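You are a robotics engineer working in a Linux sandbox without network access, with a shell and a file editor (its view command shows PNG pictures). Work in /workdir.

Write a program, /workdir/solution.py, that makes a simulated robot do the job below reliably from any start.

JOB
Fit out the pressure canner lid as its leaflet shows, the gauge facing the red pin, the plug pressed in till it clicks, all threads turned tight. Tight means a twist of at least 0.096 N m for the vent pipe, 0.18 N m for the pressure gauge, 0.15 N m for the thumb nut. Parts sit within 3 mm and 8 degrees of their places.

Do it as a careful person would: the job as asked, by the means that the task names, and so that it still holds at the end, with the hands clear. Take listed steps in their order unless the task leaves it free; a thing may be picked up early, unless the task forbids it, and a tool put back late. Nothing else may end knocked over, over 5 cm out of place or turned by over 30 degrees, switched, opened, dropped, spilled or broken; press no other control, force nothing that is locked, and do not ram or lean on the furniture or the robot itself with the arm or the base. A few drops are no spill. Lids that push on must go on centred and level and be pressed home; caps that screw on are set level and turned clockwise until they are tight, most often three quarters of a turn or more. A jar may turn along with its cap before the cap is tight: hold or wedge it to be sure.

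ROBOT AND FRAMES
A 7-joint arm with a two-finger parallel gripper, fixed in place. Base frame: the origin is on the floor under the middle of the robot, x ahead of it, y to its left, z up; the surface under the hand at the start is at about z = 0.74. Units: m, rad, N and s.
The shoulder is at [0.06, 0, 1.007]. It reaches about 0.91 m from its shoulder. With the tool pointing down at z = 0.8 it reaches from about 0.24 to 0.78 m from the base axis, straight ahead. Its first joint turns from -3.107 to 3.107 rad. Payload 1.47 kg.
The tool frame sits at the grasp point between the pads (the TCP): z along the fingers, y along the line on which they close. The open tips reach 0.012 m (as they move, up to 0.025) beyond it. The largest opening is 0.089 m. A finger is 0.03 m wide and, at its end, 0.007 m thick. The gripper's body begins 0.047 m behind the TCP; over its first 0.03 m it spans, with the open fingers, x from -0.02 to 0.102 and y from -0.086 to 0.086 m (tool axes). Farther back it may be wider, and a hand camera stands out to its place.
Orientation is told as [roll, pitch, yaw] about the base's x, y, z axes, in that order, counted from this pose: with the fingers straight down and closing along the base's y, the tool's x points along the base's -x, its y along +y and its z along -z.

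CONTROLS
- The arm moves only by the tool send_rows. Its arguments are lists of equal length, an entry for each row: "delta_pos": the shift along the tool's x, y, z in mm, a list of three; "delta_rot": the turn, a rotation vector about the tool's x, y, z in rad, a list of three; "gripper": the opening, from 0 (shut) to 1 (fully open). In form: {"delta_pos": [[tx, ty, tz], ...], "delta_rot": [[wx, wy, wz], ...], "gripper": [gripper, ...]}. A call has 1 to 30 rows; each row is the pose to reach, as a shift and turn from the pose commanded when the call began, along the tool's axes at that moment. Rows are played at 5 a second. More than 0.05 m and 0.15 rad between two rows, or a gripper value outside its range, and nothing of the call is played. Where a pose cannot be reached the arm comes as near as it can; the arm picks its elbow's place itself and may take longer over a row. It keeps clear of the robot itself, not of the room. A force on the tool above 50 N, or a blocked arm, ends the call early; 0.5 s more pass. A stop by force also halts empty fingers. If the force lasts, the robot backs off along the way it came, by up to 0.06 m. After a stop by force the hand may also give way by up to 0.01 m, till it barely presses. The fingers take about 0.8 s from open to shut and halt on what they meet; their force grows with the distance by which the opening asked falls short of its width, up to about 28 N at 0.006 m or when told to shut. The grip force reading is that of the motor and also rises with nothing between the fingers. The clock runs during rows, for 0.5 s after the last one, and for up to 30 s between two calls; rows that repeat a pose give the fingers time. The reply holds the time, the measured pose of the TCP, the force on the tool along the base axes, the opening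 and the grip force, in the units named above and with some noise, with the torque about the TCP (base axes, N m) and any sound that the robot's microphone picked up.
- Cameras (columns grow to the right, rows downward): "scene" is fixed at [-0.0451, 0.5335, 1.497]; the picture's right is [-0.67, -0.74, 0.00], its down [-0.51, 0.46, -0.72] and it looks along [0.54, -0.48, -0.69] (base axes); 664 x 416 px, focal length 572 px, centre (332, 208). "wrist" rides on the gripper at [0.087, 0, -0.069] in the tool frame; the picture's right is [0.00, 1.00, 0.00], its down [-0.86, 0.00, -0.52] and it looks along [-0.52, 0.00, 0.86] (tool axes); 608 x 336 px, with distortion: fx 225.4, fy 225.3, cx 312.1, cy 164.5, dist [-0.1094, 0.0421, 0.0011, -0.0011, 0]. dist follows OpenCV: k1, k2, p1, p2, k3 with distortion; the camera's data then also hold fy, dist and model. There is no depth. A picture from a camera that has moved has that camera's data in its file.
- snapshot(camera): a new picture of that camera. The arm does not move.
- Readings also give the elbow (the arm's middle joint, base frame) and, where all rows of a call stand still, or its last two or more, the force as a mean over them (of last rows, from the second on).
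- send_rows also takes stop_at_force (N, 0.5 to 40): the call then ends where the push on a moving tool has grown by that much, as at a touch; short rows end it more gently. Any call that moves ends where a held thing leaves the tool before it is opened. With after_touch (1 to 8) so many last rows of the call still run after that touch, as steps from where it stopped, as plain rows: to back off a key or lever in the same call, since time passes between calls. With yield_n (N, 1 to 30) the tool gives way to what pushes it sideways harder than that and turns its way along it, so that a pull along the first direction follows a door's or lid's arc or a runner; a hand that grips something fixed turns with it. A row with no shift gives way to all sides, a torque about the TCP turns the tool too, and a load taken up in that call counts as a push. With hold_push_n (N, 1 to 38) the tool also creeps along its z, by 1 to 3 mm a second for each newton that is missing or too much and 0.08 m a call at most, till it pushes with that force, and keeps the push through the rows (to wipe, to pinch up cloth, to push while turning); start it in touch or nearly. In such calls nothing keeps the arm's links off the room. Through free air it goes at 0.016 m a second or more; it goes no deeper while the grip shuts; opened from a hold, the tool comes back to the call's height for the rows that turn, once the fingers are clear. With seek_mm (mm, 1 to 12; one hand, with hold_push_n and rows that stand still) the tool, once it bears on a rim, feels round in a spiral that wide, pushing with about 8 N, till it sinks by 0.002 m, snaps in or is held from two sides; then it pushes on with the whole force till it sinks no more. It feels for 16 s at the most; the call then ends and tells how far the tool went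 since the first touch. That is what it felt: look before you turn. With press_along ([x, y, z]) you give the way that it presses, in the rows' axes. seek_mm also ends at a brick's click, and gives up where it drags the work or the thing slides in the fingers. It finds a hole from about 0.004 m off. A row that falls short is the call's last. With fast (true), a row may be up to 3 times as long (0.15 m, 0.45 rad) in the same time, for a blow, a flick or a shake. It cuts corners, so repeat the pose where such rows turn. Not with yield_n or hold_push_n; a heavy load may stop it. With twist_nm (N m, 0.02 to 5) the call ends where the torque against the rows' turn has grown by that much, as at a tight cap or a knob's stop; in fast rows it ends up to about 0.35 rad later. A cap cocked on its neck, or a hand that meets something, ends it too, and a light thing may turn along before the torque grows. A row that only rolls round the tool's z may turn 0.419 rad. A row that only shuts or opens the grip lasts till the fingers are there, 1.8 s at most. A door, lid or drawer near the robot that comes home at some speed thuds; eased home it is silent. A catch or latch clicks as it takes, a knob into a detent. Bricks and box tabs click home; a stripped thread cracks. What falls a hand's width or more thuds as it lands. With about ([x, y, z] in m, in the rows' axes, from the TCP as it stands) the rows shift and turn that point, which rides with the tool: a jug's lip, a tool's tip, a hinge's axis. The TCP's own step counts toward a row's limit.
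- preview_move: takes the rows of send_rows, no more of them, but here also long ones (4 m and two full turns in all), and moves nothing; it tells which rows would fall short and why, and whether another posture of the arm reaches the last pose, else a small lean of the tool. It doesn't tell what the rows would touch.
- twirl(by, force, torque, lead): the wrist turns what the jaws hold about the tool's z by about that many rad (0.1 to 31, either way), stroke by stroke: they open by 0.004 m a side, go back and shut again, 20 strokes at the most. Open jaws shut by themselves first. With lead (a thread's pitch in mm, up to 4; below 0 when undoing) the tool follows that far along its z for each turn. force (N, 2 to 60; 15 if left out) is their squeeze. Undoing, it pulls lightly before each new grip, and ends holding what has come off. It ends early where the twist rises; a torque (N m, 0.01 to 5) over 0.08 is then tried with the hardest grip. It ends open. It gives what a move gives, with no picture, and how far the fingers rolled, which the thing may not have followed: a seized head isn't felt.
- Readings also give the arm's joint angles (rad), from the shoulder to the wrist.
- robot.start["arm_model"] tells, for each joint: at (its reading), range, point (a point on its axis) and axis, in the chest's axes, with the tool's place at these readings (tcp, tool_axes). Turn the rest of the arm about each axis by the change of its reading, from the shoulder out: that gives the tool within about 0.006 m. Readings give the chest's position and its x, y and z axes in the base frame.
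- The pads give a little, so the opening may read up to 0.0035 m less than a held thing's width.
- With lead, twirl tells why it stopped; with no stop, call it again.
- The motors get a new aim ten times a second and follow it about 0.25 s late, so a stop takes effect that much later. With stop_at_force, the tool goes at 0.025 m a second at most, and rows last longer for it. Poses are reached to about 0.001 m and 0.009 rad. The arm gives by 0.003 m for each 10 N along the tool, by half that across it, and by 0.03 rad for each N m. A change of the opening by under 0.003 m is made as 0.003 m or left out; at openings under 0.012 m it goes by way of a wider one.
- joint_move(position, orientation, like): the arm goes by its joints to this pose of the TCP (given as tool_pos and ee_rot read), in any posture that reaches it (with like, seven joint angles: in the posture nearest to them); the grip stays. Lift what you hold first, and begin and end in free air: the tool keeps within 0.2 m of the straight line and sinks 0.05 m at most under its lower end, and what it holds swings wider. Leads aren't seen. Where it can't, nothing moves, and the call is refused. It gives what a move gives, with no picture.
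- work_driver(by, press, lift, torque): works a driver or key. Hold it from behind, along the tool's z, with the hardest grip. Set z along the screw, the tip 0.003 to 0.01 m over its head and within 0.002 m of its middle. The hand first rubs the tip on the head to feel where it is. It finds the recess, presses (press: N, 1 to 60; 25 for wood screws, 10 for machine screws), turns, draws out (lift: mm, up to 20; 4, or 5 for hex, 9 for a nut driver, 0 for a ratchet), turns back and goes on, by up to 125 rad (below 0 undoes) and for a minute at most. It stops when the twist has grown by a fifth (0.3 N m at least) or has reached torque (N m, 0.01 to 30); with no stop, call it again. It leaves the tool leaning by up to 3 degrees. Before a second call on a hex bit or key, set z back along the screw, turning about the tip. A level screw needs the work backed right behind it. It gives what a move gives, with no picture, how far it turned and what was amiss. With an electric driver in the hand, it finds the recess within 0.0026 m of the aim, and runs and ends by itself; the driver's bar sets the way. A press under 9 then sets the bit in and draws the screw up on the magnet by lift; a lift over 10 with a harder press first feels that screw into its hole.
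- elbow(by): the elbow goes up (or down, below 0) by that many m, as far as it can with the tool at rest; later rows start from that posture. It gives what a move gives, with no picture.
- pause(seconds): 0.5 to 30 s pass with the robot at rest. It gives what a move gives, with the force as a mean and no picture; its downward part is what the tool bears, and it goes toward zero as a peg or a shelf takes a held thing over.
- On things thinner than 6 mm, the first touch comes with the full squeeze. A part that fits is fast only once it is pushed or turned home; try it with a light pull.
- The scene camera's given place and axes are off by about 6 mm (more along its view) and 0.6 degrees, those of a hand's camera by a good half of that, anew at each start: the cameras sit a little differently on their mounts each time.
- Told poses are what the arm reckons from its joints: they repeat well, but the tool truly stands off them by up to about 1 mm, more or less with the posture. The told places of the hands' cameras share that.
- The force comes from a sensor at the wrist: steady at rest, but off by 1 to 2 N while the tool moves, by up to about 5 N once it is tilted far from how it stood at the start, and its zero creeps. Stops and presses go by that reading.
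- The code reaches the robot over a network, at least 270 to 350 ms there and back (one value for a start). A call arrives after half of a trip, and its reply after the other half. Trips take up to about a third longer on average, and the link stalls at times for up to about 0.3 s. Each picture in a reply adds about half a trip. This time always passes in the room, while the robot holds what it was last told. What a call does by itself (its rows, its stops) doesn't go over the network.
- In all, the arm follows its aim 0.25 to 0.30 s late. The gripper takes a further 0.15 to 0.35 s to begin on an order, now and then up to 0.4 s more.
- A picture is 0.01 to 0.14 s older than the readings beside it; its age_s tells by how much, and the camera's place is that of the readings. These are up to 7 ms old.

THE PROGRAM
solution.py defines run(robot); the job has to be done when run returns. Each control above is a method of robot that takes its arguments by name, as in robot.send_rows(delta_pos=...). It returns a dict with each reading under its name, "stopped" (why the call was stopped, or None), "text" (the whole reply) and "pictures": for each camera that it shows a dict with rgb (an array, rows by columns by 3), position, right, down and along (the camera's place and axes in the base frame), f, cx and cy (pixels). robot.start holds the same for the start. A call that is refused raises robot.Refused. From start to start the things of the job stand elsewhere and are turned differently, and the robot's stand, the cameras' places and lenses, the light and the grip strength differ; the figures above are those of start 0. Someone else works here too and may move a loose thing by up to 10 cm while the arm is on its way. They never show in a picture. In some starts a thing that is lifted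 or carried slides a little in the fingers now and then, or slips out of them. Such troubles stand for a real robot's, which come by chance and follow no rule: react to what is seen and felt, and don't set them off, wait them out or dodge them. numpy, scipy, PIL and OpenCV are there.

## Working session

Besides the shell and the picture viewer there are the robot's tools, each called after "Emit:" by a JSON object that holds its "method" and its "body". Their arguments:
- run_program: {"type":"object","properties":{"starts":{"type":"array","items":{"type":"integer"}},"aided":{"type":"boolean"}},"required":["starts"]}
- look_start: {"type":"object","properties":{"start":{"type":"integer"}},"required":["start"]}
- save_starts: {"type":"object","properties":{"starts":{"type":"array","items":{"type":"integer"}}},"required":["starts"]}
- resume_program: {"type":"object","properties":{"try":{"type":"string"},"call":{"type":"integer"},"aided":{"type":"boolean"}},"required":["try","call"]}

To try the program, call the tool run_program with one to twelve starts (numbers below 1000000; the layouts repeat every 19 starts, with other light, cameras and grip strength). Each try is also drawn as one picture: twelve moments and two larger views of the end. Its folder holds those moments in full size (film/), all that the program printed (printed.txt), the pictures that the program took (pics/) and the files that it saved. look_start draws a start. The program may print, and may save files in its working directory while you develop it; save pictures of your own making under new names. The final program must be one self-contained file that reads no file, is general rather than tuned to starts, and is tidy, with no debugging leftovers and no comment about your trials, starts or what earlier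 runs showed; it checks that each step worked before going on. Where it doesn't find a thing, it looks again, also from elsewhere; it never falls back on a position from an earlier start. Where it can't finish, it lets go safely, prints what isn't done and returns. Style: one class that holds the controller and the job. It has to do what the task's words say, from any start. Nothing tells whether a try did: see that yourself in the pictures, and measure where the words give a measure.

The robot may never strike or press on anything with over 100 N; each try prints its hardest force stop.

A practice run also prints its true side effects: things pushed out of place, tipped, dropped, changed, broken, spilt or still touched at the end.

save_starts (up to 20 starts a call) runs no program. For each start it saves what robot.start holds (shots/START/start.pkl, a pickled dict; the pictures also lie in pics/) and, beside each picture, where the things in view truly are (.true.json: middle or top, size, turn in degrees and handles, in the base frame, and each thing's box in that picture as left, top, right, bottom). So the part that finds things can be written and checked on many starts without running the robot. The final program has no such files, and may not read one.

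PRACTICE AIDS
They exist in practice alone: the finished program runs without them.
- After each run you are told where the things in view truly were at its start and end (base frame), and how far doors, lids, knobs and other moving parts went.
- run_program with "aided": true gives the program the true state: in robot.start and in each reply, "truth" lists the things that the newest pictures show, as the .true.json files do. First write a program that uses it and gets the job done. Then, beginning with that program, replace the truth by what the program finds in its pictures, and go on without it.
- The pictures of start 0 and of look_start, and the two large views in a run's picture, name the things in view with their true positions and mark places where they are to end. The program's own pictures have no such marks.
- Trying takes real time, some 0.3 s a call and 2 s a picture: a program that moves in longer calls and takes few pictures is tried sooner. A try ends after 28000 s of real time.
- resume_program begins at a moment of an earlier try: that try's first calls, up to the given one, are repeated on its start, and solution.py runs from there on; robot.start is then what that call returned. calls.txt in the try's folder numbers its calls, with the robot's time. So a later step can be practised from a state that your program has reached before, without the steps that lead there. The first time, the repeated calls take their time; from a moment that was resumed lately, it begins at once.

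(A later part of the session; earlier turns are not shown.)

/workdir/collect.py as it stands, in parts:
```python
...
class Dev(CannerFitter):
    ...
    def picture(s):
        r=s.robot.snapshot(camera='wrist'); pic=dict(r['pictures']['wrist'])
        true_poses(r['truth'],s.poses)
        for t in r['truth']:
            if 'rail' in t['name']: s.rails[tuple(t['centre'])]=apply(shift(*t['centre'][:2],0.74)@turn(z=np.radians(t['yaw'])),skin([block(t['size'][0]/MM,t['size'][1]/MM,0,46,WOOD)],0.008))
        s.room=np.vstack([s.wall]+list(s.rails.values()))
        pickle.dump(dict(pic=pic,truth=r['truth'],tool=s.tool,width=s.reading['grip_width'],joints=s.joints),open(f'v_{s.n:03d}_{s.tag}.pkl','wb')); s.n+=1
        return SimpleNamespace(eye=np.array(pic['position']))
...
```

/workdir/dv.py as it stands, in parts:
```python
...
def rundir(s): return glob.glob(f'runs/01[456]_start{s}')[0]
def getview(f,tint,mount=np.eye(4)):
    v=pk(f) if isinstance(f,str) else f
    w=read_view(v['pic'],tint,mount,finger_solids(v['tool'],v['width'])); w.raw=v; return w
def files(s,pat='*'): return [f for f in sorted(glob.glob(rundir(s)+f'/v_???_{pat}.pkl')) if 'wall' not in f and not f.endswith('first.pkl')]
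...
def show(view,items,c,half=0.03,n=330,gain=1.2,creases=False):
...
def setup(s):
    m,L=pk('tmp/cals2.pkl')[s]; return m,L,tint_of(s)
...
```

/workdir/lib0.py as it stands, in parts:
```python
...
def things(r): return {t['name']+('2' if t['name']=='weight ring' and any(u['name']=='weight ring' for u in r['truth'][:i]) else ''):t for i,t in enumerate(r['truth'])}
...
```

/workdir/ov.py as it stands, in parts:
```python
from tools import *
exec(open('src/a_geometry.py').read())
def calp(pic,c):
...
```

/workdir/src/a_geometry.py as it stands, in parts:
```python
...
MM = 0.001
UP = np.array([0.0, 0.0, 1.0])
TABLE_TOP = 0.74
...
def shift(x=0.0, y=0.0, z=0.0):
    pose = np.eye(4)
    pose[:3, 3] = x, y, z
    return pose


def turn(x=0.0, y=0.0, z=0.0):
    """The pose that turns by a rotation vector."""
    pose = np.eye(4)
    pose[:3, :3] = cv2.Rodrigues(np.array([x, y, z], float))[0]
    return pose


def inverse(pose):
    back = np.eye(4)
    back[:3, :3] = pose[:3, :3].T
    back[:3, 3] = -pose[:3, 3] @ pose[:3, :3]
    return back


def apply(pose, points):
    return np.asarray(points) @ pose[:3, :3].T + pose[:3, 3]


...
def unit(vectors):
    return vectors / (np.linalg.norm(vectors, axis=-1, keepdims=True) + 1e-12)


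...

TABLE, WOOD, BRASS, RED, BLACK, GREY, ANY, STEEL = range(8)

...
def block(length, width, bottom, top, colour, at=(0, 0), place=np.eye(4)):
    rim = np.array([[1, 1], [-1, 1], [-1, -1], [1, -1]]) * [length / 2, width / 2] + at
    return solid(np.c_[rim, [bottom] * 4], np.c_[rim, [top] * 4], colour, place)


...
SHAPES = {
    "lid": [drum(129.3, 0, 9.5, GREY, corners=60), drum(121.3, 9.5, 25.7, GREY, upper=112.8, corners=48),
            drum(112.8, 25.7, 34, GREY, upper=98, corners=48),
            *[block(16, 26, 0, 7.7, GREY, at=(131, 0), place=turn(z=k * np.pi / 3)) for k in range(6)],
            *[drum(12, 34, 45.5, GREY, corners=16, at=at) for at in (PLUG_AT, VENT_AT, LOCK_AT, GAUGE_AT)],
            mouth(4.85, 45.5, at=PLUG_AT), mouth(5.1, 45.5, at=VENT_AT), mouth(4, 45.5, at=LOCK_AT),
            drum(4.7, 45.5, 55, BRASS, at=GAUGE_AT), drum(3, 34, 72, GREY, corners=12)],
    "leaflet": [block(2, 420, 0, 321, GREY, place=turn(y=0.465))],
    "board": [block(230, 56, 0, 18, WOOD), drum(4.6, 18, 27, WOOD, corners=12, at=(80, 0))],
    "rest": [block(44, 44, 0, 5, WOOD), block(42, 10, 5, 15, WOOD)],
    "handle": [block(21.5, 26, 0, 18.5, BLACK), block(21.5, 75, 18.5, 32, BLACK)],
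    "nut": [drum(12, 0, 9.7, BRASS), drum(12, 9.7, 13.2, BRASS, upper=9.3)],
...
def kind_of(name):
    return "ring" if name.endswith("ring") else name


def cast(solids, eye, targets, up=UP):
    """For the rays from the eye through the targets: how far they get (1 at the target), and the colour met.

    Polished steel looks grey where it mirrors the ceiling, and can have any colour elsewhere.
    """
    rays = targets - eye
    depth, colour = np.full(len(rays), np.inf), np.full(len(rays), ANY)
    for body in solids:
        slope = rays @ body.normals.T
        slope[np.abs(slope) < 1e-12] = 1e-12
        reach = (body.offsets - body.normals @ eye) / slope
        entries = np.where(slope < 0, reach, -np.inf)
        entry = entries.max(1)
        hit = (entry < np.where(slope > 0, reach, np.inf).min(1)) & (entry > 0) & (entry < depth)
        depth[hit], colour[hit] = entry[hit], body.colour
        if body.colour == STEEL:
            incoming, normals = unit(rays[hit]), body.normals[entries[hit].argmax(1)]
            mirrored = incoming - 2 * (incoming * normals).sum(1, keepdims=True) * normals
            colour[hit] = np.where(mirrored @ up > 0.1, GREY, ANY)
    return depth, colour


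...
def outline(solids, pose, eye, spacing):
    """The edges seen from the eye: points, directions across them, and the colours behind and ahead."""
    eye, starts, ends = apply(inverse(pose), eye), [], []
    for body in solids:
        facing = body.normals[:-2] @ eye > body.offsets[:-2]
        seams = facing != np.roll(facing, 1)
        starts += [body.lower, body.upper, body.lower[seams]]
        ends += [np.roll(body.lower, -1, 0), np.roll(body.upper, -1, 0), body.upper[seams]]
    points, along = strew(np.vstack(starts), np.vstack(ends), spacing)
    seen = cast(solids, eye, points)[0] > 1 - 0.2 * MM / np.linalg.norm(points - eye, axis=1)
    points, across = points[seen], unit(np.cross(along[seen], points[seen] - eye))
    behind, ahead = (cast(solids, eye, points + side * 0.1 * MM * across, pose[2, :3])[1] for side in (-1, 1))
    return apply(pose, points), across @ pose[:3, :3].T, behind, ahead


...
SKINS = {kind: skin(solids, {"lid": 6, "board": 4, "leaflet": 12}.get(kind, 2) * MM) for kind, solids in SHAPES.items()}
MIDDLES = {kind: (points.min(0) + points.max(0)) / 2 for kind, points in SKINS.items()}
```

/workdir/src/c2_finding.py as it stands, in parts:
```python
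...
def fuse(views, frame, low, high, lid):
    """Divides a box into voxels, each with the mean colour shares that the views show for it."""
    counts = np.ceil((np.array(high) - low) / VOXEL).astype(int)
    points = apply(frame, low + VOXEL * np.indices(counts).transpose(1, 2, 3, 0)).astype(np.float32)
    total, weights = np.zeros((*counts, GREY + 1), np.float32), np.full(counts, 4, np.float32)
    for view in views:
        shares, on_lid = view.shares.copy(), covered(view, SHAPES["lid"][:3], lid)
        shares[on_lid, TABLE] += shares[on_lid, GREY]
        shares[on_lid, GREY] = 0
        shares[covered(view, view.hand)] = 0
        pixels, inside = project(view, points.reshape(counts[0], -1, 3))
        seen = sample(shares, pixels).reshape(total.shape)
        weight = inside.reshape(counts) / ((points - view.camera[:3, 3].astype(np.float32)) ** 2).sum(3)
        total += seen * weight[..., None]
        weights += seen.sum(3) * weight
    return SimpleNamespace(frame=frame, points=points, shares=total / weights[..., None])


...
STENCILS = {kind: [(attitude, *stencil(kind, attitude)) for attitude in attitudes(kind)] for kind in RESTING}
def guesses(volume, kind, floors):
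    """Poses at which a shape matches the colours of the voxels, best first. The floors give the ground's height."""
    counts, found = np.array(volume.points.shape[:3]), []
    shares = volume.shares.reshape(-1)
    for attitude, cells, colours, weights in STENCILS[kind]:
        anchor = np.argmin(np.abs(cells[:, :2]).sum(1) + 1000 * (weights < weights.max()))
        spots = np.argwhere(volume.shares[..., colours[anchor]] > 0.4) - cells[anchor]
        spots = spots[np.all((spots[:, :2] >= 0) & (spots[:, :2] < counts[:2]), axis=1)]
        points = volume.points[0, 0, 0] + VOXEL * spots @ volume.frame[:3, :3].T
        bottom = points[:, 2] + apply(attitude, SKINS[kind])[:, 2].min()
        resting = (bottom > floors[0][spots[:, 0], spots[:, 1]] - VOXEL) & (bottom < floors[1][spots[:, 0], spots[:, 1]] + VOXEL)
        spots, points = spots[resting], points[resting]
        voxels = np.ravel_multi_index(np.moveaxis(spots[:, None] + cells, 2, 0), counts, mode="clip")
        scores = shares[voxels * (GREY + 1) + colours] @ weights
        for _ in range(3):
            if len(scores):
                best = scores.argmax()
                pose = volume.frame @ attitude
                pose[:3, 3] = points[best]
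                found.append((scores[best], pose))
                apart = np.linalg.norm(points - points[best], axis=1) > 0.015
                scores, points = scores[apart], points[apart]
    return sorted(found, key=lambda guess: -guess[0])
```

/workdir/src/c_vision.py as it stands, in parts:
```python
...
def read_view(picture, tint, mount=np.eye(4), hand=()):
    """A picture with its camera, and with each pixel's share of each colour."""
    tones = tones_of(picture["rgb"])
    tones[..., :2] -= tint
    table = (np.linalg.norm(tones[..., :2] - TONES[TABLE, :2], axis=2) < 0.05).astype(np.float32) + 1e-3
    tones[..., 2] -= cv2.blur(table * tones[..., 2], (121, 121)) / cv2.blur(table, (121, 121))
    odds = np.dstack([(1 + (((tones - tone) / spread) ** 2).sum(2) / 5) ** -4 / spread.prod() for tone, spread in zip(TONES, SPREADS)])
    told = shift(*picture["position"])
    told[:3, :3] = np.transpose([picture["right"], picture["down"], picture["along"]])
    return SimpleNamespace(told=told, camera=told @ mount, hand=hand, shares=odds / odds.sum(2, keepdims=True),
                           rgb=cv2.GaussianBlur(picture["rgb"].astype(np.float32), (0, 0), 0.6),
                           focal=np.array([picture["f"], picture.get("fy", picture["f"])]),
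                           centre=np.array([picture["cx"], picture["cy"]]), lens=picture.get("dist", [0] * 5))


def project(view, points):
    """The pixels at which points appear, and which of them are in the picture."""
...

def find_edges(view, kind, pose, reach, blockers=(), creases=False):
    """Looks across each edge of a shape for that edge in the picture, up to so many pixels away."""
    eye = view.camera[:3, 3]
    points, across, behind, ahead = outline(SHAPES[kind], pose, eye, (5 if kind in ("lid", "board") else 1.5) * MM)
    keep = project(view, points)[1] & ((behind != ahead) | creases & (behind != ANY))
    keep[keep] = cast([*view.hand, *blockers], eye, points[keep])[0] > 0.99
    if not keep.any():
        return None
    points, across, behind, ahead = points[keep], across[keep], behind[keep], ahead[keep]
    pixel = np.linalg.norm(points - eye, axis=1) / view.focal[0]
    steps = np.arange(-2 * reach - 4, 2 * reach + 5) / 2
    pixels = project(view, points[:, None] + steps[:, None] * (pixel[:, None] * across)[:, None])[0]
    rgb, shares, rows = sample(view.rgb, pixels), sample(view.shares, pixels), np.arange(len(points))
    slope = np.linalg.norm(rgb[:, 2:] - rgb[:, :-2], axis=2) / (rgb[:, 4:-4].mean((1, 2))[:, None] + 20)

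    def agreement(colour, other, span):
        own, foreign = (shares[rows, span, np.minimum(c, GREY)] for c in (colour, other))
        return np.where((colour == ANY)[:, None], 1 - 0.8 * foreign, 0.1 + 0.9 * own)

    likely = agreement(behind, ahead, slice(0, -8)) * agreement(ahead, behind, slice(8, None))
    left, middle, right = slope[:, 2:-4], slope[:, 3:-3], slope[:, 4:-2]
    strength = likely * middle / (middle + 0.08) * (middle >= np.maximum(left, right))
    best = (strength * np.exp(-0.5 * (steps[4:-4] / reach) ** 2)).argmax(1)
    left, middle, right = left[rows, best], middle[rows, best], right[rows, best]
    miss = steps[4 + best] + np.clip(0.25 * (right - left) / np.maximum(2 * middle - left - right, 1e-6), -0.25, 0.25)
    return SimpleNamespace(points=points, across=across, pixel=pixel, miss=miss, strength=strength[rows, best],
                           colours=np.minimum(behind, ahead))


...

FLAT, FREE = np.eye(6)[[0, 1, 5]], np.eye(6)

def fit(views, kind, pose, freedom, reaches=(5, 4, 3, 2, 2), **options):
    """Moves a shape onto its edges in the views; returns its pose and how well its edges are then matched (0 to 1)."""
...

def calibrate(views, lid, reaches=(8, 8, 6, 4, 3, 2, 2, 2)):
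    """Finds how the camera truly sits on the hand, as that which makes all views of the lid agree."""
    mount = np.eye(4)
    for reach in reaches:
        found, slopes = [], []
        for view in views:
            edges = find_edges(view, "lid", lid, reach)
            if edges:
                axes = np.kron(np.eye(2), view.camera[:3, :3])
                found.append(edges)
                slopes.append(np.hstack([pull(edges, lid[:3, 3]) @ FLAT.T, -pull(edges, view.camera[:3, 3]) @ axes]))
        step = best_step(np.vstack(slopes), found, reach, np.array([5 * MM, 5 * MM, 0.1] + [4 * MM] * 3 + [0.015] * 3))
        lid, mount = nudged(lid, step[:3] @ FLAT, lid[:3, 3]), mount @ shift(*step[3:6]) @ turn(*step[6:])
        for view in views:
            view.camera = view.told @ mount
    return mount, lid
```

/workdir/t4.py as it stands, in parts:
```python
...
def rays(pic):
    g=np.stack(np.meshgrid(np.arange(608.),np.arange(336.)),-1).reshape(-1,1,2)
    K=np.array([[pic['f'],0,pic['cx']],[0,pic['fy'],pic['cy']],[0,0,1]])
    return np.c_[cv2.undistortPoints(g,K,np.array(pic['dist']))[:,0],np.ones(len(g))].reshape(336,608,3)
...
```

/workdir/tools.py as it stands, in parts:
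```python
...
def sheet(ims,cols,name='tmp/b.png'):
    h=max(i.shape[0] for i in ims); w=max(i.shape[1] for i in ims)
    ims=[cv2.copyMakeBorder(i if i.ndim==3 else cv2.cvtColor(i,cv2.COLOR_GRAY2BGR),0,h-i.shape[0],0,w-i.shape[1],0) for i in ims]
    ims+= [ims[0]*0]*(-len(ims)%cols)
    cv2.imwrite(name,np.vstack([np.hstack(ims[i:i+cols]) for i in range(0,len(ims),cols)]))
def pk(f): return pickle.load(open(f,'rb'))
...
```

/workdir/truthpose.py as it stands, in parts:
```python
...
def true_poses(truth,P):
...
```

```bash
cd /workdir && cat >> src/c2_finding.py <<'E'


def gap_to(points, things):
    """How far the points stay from the table and from these things; below zero where they are inside."""
    gaps = [points[:, 2].min() - TABLE_TOP]
    for name, pose in things.items():
        local = apply(inverse(pose), points)
        gaps += [(local @ body.normals.T - body.offsets).max(1).min() for body in SHAPES[kind_of(name)] if body.colour != ANY]
    return min(gaps)


def floors_of(volume, things):
    """The lowest and the highest ground near each column of voxels."""
    feet = volume.points[:, :, 0].reshape(-1, 3) * [1, 1, 0]
    height = np.full(len(feet), TABLE_TOP)
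    for name in set(things) & {"lid", "board", "rest"}:
        back = inverse(things[name])
        depth = cast(SHAPES[name][:3], apply(back, feet.mean(0) + 100 * UP), apply(back, feet + TABLE_TOP * UP))[0]
        height = np.maximum(height, TABLE_TOP + 100 * (1 - depth))
    height = height.reshape(volume.points.shape[:2])
    return minimum_filter(height, 15), maximum_filter(height, 15)


def locate(views, volume, kind, things, tries=6):
    """Where a shape rests among the things already known, and how well that matches the views (0 to 1)."""
    best, tried = (None, 0.0), 0
    for likeness, pose in guesses(volume, kind, floors_of(volume, things)):
        if tried == tries or likeness < 0.15:
            break
        if gap_to(apply(pose, SKINS[kind]), things) < -5 * MM:
            continue
        tried += 1
        middle = apply(pose, MIDDLES[kind])
        near = sorted((view for view in views if shows(view, middle)), key=lambda view: np.linalg.norm(view.camera[:3, 3] - middle))[:4]
        level = fit(near, kind, pose, LEVEL, (8, 6, 4, 3, 2), things=things)
        leaning = fit(near, kind, level[0], FREE, (5, 3, 2, 2), things=things)
        for pose, match in (level, (leaning[0], 0.9 * leaning[1])):
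            match *= np.exp(-(max(abs(gap_to(apply(pose, SKINS[kind]), things)) - 2 * MM, 0) / (3 * MM)) ** 2)
            if DEBUG: print('    ',kind,'%.2f'%likeness,'%.2f'%match,'tilt %.0f'%np.degrees(np.arccos(np.clip(pose[2,2],-1,1))),apply(pose,MIDDLES[kind]),len(near))
            best = max(best, (pose, match * np.sqrt(likeness)), key=lambda option: option[1])
    return best
E
python3 - <<'E'
s=open('src/c_vision.py').read()
s=s.replace('''def find_edges(view, kind, pose, reach, blockers=(), creases=False):''','''def hidden(view, points, things):
    """Which of the points lie behind the fingers or behind one of the things."""
    eye = view.camera[:3, 3]
    depth = cast(view.hand, eye, points)[0]
    ray = points.mean(0) - eye
    for name, pose in things.items():
        kind, back = kind_of(name), inverse(pose)
        offset = apply(pose, MIDDLES[kind]) - eye
        if np.linalg.norm(offset - np.clip(offset @ ray / (ray @ ray), 0, 1) * ray) < RADII[kind] + np.ptp(points, axis=0).max():
            depth = np.minimum(depth, cast(SHAPES[kind], apply(back, eye), apply(back, points))[0])
    return depth < 0.995


def shows(view, point):
    return project(view, point[None])[1][0] and not hidden(view, point[None], {})[0]


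def find_edges(view, kind, pose, reach, things=None, creases=False):''')
s=s.replace('''    keep[keep] = cast([*view.hand, *blockers], eye, points[keep])[0] > 0.99
''','''    keep &= ~hidden(view, points, things or {})
''')
s=s.replace("FLAT, FREE = np.eye(6)[[0, 1, 5]], np.eye(6)","FLAT, LEVEL, FREE = np.eye(6)[[0, 1, 5]], np.eye(6)[[0, 1, 2, 5]], np.eye(6)")
s=s.replace("reaches=(8, 8, 6, 4, 3, 2, 2, 2)","reaches=(12, 10, 8, 6, 4, 3, 2, 2, 2)")
open('src/c_vision.py','w').write(s)
s=open('src/a_geometry.py').read()
s+='RADII = {kind: np.linalg.norm(points - MIDDLES[kind], axis=1).max() for kind, points in SKINS.items()}\n'
open('src/a_geometry.py','w').write(s)
E
echo "DEBUG=False" >> dv.py
cat > t12.py <<'E'
from dv import *
DEBUG=len(sys.argv)==2
for s in [int(a) for a in sys.argv[1:]] or range(100,119):
    m,L,tint=setup(s); st=pk(rundir(s)+'/start.pkl'); P={}
    true_poses(st['truth'],P); F=files(s)[:10]
    V=[getview(f,tint,m) for f in F]
    for v in V: true_poses(v.raw['truth'],P)
    t0=time.time()
    vol=fuse(V,L,[-0.235,-0.3,0],[0.285,0.33,0.09],L); t1=time.time()
    T={'lid':L}; out=[]
    for name in ['board','rest','gauge','handle','regulator','vent pipe','nut','first ring','second ring','washer','pin','plug']:
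        k=kind_of(name); p,q=locate(V,vol,k,T)
        if p is None: out.append(f'{k} NONE'); continue
        T[name]=p
        R=[P[n] for n in P if kind_of(n)==k]
        if not R: out.append(f'{k} ? {q:.2f}'); continue
        r=min(R,key=lambda r:np.linalg.norm(r[:3,3]-p[:3,3])); e=np.linalg.norm(apply(p,MIDDLES[k])-apply(r,MIDDLES[k]))/MM; a=np.degrees(np.arccos(np.clip(p[:3,2]@r[:3,2],-1,1)))
        out.append(f'{k[:4]} {q:.2f}'+(f' **{e:.0f}mm {a:.0f}deg**' if e>3.5 or a>10 else ''))
    print(s,'%.1f %.1f'%(t1-t0,time.time()-t1),' '.join(out),flush=True)
E
export OMP_NUM_THREADS=1; (python3 t12.py 100 101 102 103 104 105 106 107 108 109 > tmp/o1.txt & python3 t12.py 110 111 112 113 114 115 116 117 118 > tmp/o2.txt; wait); cat tmp/o1.txt tmp/o2.txt
```

```text
100 2.1 16.1 boar 0.42 rest 0.34 gaug 0.37 hand 0.22 regu 0.43 vent 0.39 nut 0.54 ring 0.68 ring 0.68 wash 0.63 pin 0.62 plug 0.53
101 2.0 15.6 boar 0.36 rest 0.30 gaug 0.32 hand 0.18 regu 0.39 vent 0.38 nut 0.42 ring 0.58 ring 0.58 wash 0.55 pin 0.59 plug 0.52
102 1.9 15.0 boar 0.53 rest 0.38 gaug 0.49 hand 0.28 regu 0.42 vent 0.45 nut 0.54 ring 0.72 ring 0.72 wash 0.64 pin 0.62 plug 0.48
103 1.7 15.5 boar 0.36 rest 0.37 gaug 0.44 hand 0.31 regu 0.44 vent 0.38 nut 0.59 ring 0.73 ring 0.73 wash 0.64 pin 0.66 plug 0.58
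104 1.9 14.7 boar 0.37 rest 0.39 gaug 0.42 hand 0.24 regu 0.25 vent 0.39 nut 0.58 ring 0.65 ring 0.65 wash 0.61 pin 0.56 plug 0.49
105 1.7 15.3 boar 0.51 rest 0.41 gaug 0.49 hand 0.25 regu 0.39 vent 0.43 nut 0.54 ring 0.73 ring 0.73 wash 0.66 pin 0.63 plug 0.52
106 1.7 14.8 boar 0.41 rest 0.30 gaug 0.28 hand 0.20 regu 0.41 vent 0.31 nut 0.59 ring 0.61 ring 0.61 wash 0.46 pin 0.60 plug 0.57
107 1.7 16.3 boar 0.46 rest 0.43 gaug 0.61 hand 0.30 regu 0.45 vent 0.06 **107mm 168deg** nut 0.57 ring 0.75 ring 0.75 wash 0.68 pin 0.67 plug 0.57
108 1.7 15.2 boar 0.42 rest 0.40 gaug 0.53 hand 0.34 regu 0.32 vent 0.46 nut 0.62 ring 0.70 ring 0.70 wash 0.71 pin 0.66 plug 0.63
109 1.8 15.7 boar 0.52 rest 0.45 gaug 0.46 hand 0.36 regu 0.34 vent 0.49 nut 0.59 ring 0.74 ring 0.74 wash 0.78 pin 0.67 plug 0.66
110 2.1 15.9 boar 0.31 rest 0.41 gaug 0.47 hand 0.35 regu 0.39 vent 0.49 nut 0.59 ring 0.67 ring 0.67 wash 0.72 pin 0.69 plug 0.57
111 1.8 16.0 boar 0.42 rest 0.45 gaug 0.60 hand 0.34 regu 0.43 vent 0.42 nut 0.62 ring 0.73 ring 0.73 wash 0.75 pin 0.05 **455mm 90deg** plug 0.64
112 1.7 14.9 boar 0.40 rest 0.43 gaug 0.29 hand 0.39 regu 0.36 vent 0.39 nut 0.57 ring 0.63 ring 0.63 wash 0.72 pin 0.66 plug 0.66
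113 1.8 15.3 boar 0.43 rest 0.50 gaug 0.51 hand 0.34 regu 0.48 vent 0.54 nut 0.61 ring 0.69 ring 0.69 wash 0.71 pin 0.68 plug 0.68
114 1.7 16.4 boar 0.43 rest 0.40 gaug 0.33 hand 0.33 regu 0.48 vent 0.32 nut 0.48 ring 0.67 ring 0.67 wash 0.64 pin 0.57 plug 0.57
115 1.7 16.5 boar 0.47 rest 0.38 gaug 0.17 **8mm 13deg** hand 0.28 regu 0.42 vent 0.36 nut 0.55 ring 0.73 ring 0.73 wash 0.72 pin 0.62 plug 0.61
116 1.7 15.9 boar 0.43 rest 0.43 gaug 0.47 hand 0.12 **3mm 35deg** regu 0.35 vent 0.42 nut 0.50 ring 0.55 ring 0.55 wash 0.75 pin 0.68 plug 0.58
117 1.7 16.8 boar 0.47 rest 0.44 gaug 0.56 hand 0.36 regu 0.34 vent 0.37 nut 0.60 ring 0.75 ring 0.75 wash 0.72 pin 0.68 plug 0.58
118 1.7 14.8 boar 0.30 rest 0.27 gaug 0.45 hand 0.23 regu 0.32 vent 0.31 nut 0.50 ring 0.56 ring 0.56 wash 0.53 pin 0.50 plug 0.46
```

```bash
cd /workdir && export OMP_NUM_THREADS=1; python3 -m cProfile -s tottime t12.py 116 > tmp/o1.txt; grep -E "handle|^116" tmp/o1.txt; grep -A22 "Ordered by" tmp/o1.txt; python3 t12.py 107 | grep -E "vent|^107"; python3 t12.py 111 | grep -E " pin|^111";  python3 t12.py 115 | grep -E "gauge|^115"
```

```text
116 1.8 17.3 boar 0.43 rest 0.43 gaug 0.47 hand 0.12 **3mm 35deg** regu 0.35 vent 0.42 nut 0.50 ring 0.55 ring 0.55 wash 0.75 pin 0.68 plug 0.58
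  525/250    0.004    0.000    0.427    0.002 <frozen importlib._bootstrap>:1398(_handle_fromlist)
        1    0.000    0.000    0.000    0.000 {built-in method _thread._make_thread_handle}
   Ordered by: internal time

   ncalls  tottime  percall  cumtime  percall filename:lineno(function)
       12    6.747    0.562    7.906    0.659 <string>:108(guesses)
   215254    4.565    0.000    4.565    0.000 {method 'reduce' of 'numpy.ufunc' objects}
    11827    2.905    0.000    5.941    0.001 <string>:126(cast)
      653    0.925    0.001    0.925    0.001 {method 'nonzero' of 'numpy.ndarray' objects}
     4664    0.806    0.000    1.443    0.000 <string>:39(project)
    30426    0.380    0.000    0.387    0.000 <string>:41(apply)
     4042    0.366    0.000    0.366    0.000 {remap}
     2028    0.346    0.000    7.169    0.004 <string>:73(find_edges)
       10    0.188    0.019    0.512    0.051 <string>:24(read_view)
        1    0.186    0.186    1.815    1.815 <string>:45(fuse)
23694/18054    0.184    0.000    0.255    0.000 numeric.py:1219(roll)
      212    0.174    0.001    0.617    0.003 <string>:133(gap_to)
     2028    0.158    0.000    2.366    0.001 <string>:156(outline)
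    29975    0.146    0.000    0.454    0.000 _linalg.py:2623(norm)
     2377    0.135    0.000    3.300    0.001 <string>:56(hidden)
    91/88    0.114    0.001    0.126    0.001 {built-in method _imp.create_dynamic}
     1002    0.110    0.000    0.110    0.000 {method 'read' of '_io.BufferedReader' objects}
    20361    0.097    0.000    0.161    0.000 <string>:34(inverse)
     2041    0.094    0.000    0.194    0.000 <string>:148(strew)
    43685    0.088    0.000    0.139    0.000 numeric.py:1420(normalize_axis_tuple)
107 1.8 16.9 boar 0.46 rest 0.43 gaug 0.61 hand 0.30 regu 0.45 vent 0.06 **107mm 168deg** nut 0.57 ring 0.75 ring 0.75 wash 0.68 pin 0.67 plug 0.57
111 1.9 16.2 boar 0.42 rest 0.45 gaug 0.60 hand 0.34 regu 0.43 vent 0.42 nut 0.62 ring 0.73 ring 0.73 wash 0.75 pin 0.05 **455mm 90deg** plug 0.64
115 1.9 16.6 boar 0.47 rest 0.38 gaug 0.17 **8mm 13deg** hand 0.28 regu 0.42 vent 0.36 nut 0.55 ring 0.73 ring 0.73 wash 0.72 pin 0.62 plug 0.61
```

```bash
cd /workdir && cat > t13.py <<'E'
from dv import *
PAL=np.array([[60,160,60],[40,90,160],[0,220,255],[0,0,255],[0,0,0],[230,230,230]],np.float32)
ims=[]
for s,i in ((116,4),(116,5),(101,5),(106,4),(107,7),(111,8)):
    m,L,tint=setup(s); v=getview(files(s)[i],tint,m)
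    ims+=[v.raw['pic']['rgb'][...,::-1],(v.shares@PAL).astype(np.uint8)]
sheet([ims[i] for i in (0,2,4,1,3,5,6,8,10,7,9,11)],3)
E
python3 t13.py
```

```text
(no output)
```

View /workdir/tmp/b.png

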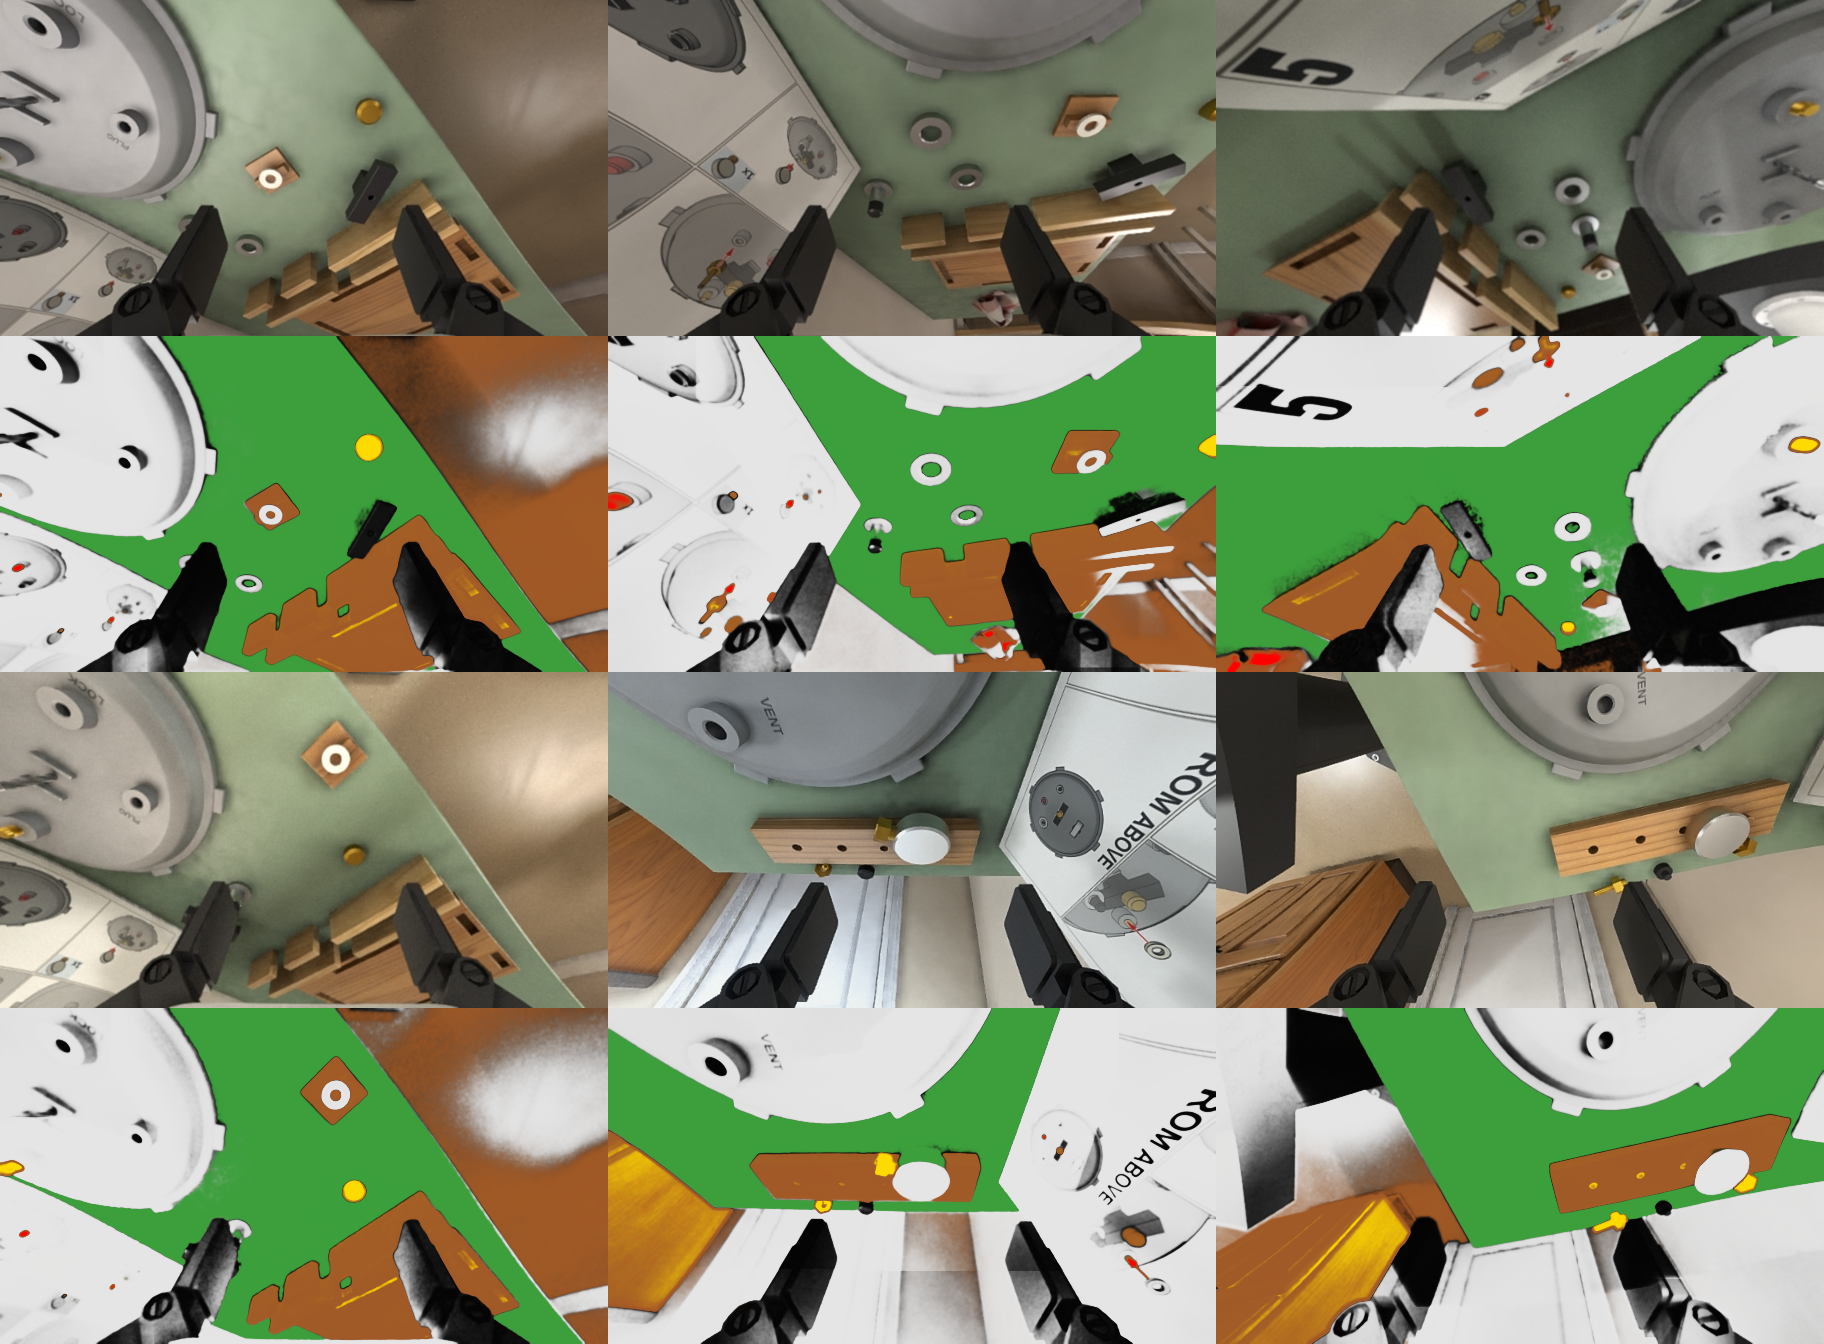

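```bash
cd /workdir && python3 - <<'E'
s=open('src/a_geometry.py').read()
s=s.replace("TABLE, WOOD, BRASS, RED, BLACK, GREY, ANY, STEEL = range(8)","TABLE, WOOD, BRASS, RED, BLACK, GREY, GLOSS, ANY, STEEL = range(9)")
s=s.replace('[block(21.5, 26, 0, 18.5, BLACK), block(21.5, 75, 18.5, 32, BLACK)]','[block(21.5, 26, 0, 18.5, GLOSS), block(21.5, 75, 18.5, 32, GLOSS)]')
a=s.index("        slope = rays @ body.normals.T"); b=s.index("            mirrored =")
s=s[:a]+'''        slope = body.normals @ rays.T + 1e-15
        reach = (body.offsets - body.normals @ eye)[:, None] / slope
        entries = np.where(slope < 0, reach, -np.inf)
        entry = entries.max(0)
        hit = (entry < np.where(slope < 0, np.inf, reach).min(0)) & (entry > 0) & (entry < depth)
        depth[hit], colour[hit] = entry[hit], body.colour
        if body.colour == STEEL:
            incoming, normals = unit(rays[hit]), body.normals[entries[:, hit].argmax(0)]
'''+s[b:]
s=s.replace('''    behind, ahead = (cast(solids, eye, points + side * 0.1 * MM * across, pose[2, :3])[1] for side in (-1, 1))
''','''    beside = np.vstack([points - 0.1 * MM * across, points + 0.1 * MM * across])
    behind, ahead = cast(solids, eye, beside, pose[2, :3])[1].reshape(2, -1)
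''')
s=s.replace('"leaflet": [block(2, 420, 0, 321, GREY, place=turn(y=0.465))],','"leaflet": [block(2, 420, 0, 321, GREY, place=turn(y=0.465))],')
open('src/a_geometry.py','w').write(s)
s=open('src/c_vision.py').read()
s=s.replace('''    told = shift(*picture["position"])''','''    shares = odds / odds.sum(2, keepdims=True)
    told = shift(*picture["position"])''')
s=s.replace('''hand=hand, shares=odds / odds.sum(2, keepdims=True),''','''hand=hand,
                           shares=np.dstack([shares, shares[..., BLACK] + 0.6 * shares[..., GREY]]),''')
s=s.replace("np.minimum(c, GREY)","np.minimum(c, GLOSS)")
open('src/c_vision.py','w').write(s)
s=open('src/c2_finding.py').read()
s=s.replace("np.zeros((*counts, GREY + 1), np.float32)","np.zeros((*counts, ANY), np.float32)").replace("voxels * (GREY + 1)","voxels * ANY")
s=s.replace('''        shares[on_lid, GREY] = 0
''','''        shares[on_lid, GREY], shares[on_lid, GLOSS] = 0, shares[on_lid, BLACK]
''')
s=s.replace("seen.sum(3) * weight","seen[..., :GLOSS].sum(3) * weight")
s=s.replace('''        gaps += [(local @ body.normals.T - body.offsets).max(1).min() for''','''        gaps += [(body.normals @ local.T - body.offsets[:, None]).max(0).min() for''')
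s=s.replace('''    gaps = [points[:, 2].min() - TABLE_TOP]
    for name, pose in things.items():
        local = apply(inverse(pose), points)
''','''    gaps = [points[:, 2].min() - TABLE_TOP]
    points = np.vstack([points, (points[::4] + points.mean(0)) / 2])
    for name, pose in things.items():
        local = apply(inverse(pose), points)
        if np.linalg.norm(local - MIDDLES[kind_of(name)], axis=1).min() > RADII[kind_of(name)] + 0.01:
            continue
''')
s=s.replace('''    for attitude, cells, colours, weights in STENCILS[kind]:
        anchor = np.argmin(np.abs(cells[:, :2]).sum(1) + 1000 * (weights < weights.max()))
        spots = np.argwhere(volume.shares[..., colours[anchor]] > 0.4) - cells[anchor]
''','''    shares, showing = volume.shares.reshape(-1), {}
    for attitude, cells, colours, weights in STENCILS[kind]:
        anchor = np.argmin(np.abs(cells[:, :2]).sum(1) + 1000 * (weights < weights.max()))
        if colours[anchor] not in showing:
            showing[colours[anchor]] = np.argwhere((volume.shares[..., colours[anchor]] > 0.4) & volume.open[..., None])
        spots = showing[colours[anchor]] - cells[anchor]
''').replace('''    shares = volume.shares.reshape(-1)
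    shares, showing''','''    shares, showing''')
s=s.replace('''        voxels = np.ravel_multi_index(np.moveaxis(spots[:, None] + cells, 2, 0), counts, mode="clip")
        scores = shares[voxels * ANY + colours] @ weights
''','''        scores = shares.take((spots @ strides)[:, None] + (cells @ strides + colours), mode="clip") @ weights
''')
s=s.replace('''    counts, found = np.array(volume.points.shape[:3]), []
''','''    counts, found = np.array(volume.points.shape[:3]), []
    strides = ANY * np.array([counts[1] * counts[2], counts[2], 1])
''')
s=s.replace('''    return SimpleNamespace(frame=frame, points=points, shares=total / weights[..., None])
''','''    shares = total / weights[..., None]
    table = np.zeros(counts[:2], np.uint8)
    cv2.fillConvexPoly(table, cv2.convexHull(np.argwhere(minimum_filter(shares[:, :, 0, TABLE], 3) > 0.6)[:, ::-1].astype(np.int32)), 1)
    return SimpleNamespace(frame=frame, points=points, shares=shares, open=maximum_filter(table, 9) > 0)
''')
open('src/c2_finding.py','w').write(s)
E
sed -i 's/^DEBUG=len(sys.argv)==2/import dv; dv.DEBUG=len(sys.argv)==2/' t12.py
sed -i 's/\[0,0,0\],\[230,230,230\]\]/[0,0,0],[230,230,230],[0,0,0]]/' t13.py
export OMP_NUM_THREADS=1; python3 -m cProfile -s tottime t12.py 116 > tmp/o1.txt; grep -E "   handle|^116" tmp/o1.txt; grep -A12 "Ordered by" tmp/o1.txt; python3 t12.py 107 | grep -E "vent|^107"; python3 t12.py 111 | grep -E " pin|^111";  python3 t12.py 115 | grep -E "gauge|^115"
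```

```text
     handle 0.64 0.43 tilt 0 [0.222 0.49  0.756] 3
     handle 0.64 0.39 tilt 1 [0.221 0.49  0.756] 3
     handle 0.59 0.11 tilt 0 [0.515 0.06  0.757] 3
     handle 0.59 0.18 tilt 17 [0.514 0.059 0.757] 3
     handle 0.58 0.00 tilt 0 [0.497 0.072 0.745] 3
     handle 0.58 0.00 tilt 21 [0.496 0.069 0.744] 3
     handle 0.57 0.13 tilt 35 [0.521 0.048 0.762] 3
     handle 0.57 0.18 tilt 39 [0.524 0.051 0.762] 3
     handle 0.55 0.11 tilt 0 [0.49  0.084 0.756] 3
     handle 0.55 0.26 tilt 18 [0.491 0.081 0.756] 3
     handle 0.54 0.21 tilt 180 [0.481 0.085 0.756] 3
     handle 0.54 0.19 tilt 167 [0.479 0.092 0.757] 3
116 1.7 9.3 boar 0.43 rest 0.43 gaug 0.47 hand 0.35 regu 0.35 vent 0.42 nut 0.50 ring 0.55 ring 0.41 wash 0.75 pin 0.68 plug 0.58
   Ordered by: internal time

   ncalls  tottime  percall  cumtime  percall filename:lineno(function)
     9538    2.427    0.000    3.070    0.000 <string>:126(cast)
       12    2.063    0.172    3.084    0.257 <string>:111(guesses)
   194723    1.854    0.000    1.854    0.000 {method 'reduce' of 'numpy.ufunc' objects}
     4700    0.829    0.000    1.434    0.000 <string>:41(project)
      334    0.790    0.002    0.790    0.002 {method 'take' of 'numpy.ndarray' objects}
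    30293    0.373    0.000    0.377    0.000 <string>:41(apply)
     4078    0.316    0.000    0.316    0.000 {remap}
     2046    0.309    0.000    5.157    0.003 <string>:75(find_edges)
        1    0.233    0.233    1.671    1.671 <string>:45(fuse)
       10    0.217    0.022    0.582    0.058 <string>:24(read_view)
     vent pipe 0.58 0.02 tilt 0 [0.223 0.316 0.754] 4
     vent pipe 0.58 0.02 tilt 13 [0.221 0.317 0.754] 4
     vent pipe 0.54 0.64 tilt 63 [0.583 0.446 0.755] 4
     vent pipe 0.54 0.58 tilt 65 [0.583 0.445 0.754] 4
     vent pipe 0.53 0.40 tilt 90 [0.583 0.449 0.75 ] 4
     vent pipe 0.53 0.44 tilt 71 [0.583 0.446 0.753] 4
     vent pipe 0.50 0.40 tilt 90 [0.583 0.449 0.75 ] 4
     vent pipe 0.50 0.43 tilt 71 [0.583 0.446 0.753] 4
     vent pipe 0.50 0.29 tilt 63 [0.595 0.448 0.755] 4
     vent pipe 0.50 0.26 tilt 56 [0.594 0.448 0.756] 4
     vent pipe 0.49 0.28 tilt 90 [0.599 0.437 0.75 ] 4
     vent pipe 0.49 0.13 tilt 114 [0.597 0.437 0.747] 4
107 1.5 8.4 boar 0.46 rest 0.43 gaug 0.61 hand 0.42 regu 0.45 vent 0.47 nut 0.57 ring 0.75 ring 0.45 wash 0.68 pin 0.67 plug 0.57
     pin 0.39 0.01 tilt 180 [0.723 0.332 0.758] 3
     pin 0.39 0.02 tilt 175 [0.723 0.332 0.758] 3
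     pin 0.38 0.06 tilt 180 [0.418 0.63  0.748] 4
     pin 0.38 0.06 tilt 174 [0.417 0.631 0.749] 4
     pin 0.38 0.00 tilt 180 [0.492 0.563 0.759] 4
     pin 0.38 0.00 tilt 175 [0.493 0.562 0.761] 4
     pin 0.25 0.01 tilt 90 [0.439 0.216 0.744] 4
     pin 0.25 0.01 tilt 90 [0.44  0.216 0.744] 4
     pin 0.25 0.10 tilt 90 [0.308 0.519 0.746] 4
     pin 0.25 0.10 tilt 88 [0.309 0.519 0.746] 4
     pin 0.24 0.09 tilt 90 [0.304 0.52  0.746] 4
     pin 0.24 0.09 tilt 88 [0.304 0.519 0.747] 4
111 1.6 8.3 boar 0.42 rest 0.45 gaug 0.60 hand 0.42 regu 0.43 vent 0.42 nut 0.62 ring 0.73 ring 0.66 wash 0.75 pin 0.05 **455mm 90deg** plug 0.64
     gauge 0.50 0.04 tilt 0 [0.516 0.061 0.778] 3
     gauge 0.50 0.03 tilt 2 [0.516 0.061 0.778] 3
     gauge 0.50 0.03 tilt 0 [0.525 0.054 0.769] 3
     gauge 0.50 0.02 tilt 2 [0.526 0.054 0.769] 3
     gauge 0.41 0.26 tilt 90 [0.587 0.162 0.749] 4
     gauge 0.41 0.24 tilt 90 [0.586 0.162 0.75 ] 4
     gauge 0.40 0.22 tilt 90 [0.586 0.163 0.749] 3
     gauge 0.40 0.20 tilt 91 [0.586 0.163 0.749] 3
     gauge 0.39 0.00 tilt 0 [0.613 0.221 0.766] 3
     gauge 0.39 0.00 tilt 2 [0.614 0.221 0.765] 3
     gauge 0.39 0.06 tilt 0 [0.613 0.222 0.771] 4
     gauge 0.39 0.04 tilt 1 [0.614 0.221 0.771] 4
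115 1.6 8.4 boar 0.47 rest 0.38 gaug 0.17 **8mm 13deg** hand 0.36 regu 0.42 vent 0.36 nut 0.55 ring 0.73 ring 0.57 wash 0.72 pin 0.62 plug 0.61
```

```bash
cd /workdir && cat > t14.py <<'E'
from dv import *
SHAPES['lid']+= [block(3,36,34,39,GREY,at=(u,0)) for u in (-13.5,13.5)]
ims=[]
for s in (111,113):
    m,L,tint=setup(s); V=[getview(f,tint,m) for f in files(s,'lid')]
    for v in V[1:]: ims.append(show(v,[('lid',L)],apply(L,[0,0,0.045]),0.04,400,creases=True))
for s in (107,113,114):
    m,L,tint=setup(s); st=pk(rundir(s)+'/start.pkl'); P={}; true_poses(st['truth'],P)
    V=[getview(f,tint,m) for f in files(s)]
    for sg in (1,-1):
        c=apply(P['leaflet'],[0.04,sg*0.21,0.04])
        W=[v for v in V if shows(v,c) and sg*apply(inverse(P['leaflet']),v.camera[:3,3])[1]>0.22 and abs(project(v,c[None])[0][0,0]-312)<220]
        if W: ims.append(show(W[0],[('leaflet',P['leaflet'])],c,0.12,400,creases=True))
sheet(ims,4)
E
python3 t14.py
```

```text
Traceback (most recent call last):
  File "/workdir/t14.py", line 11, in <module>
    c=apply(P['leaflet'],[0.04,sg*0.21,0.04])
            ~^^^^^^^^^^^
KeyError: 'leaflet'
```

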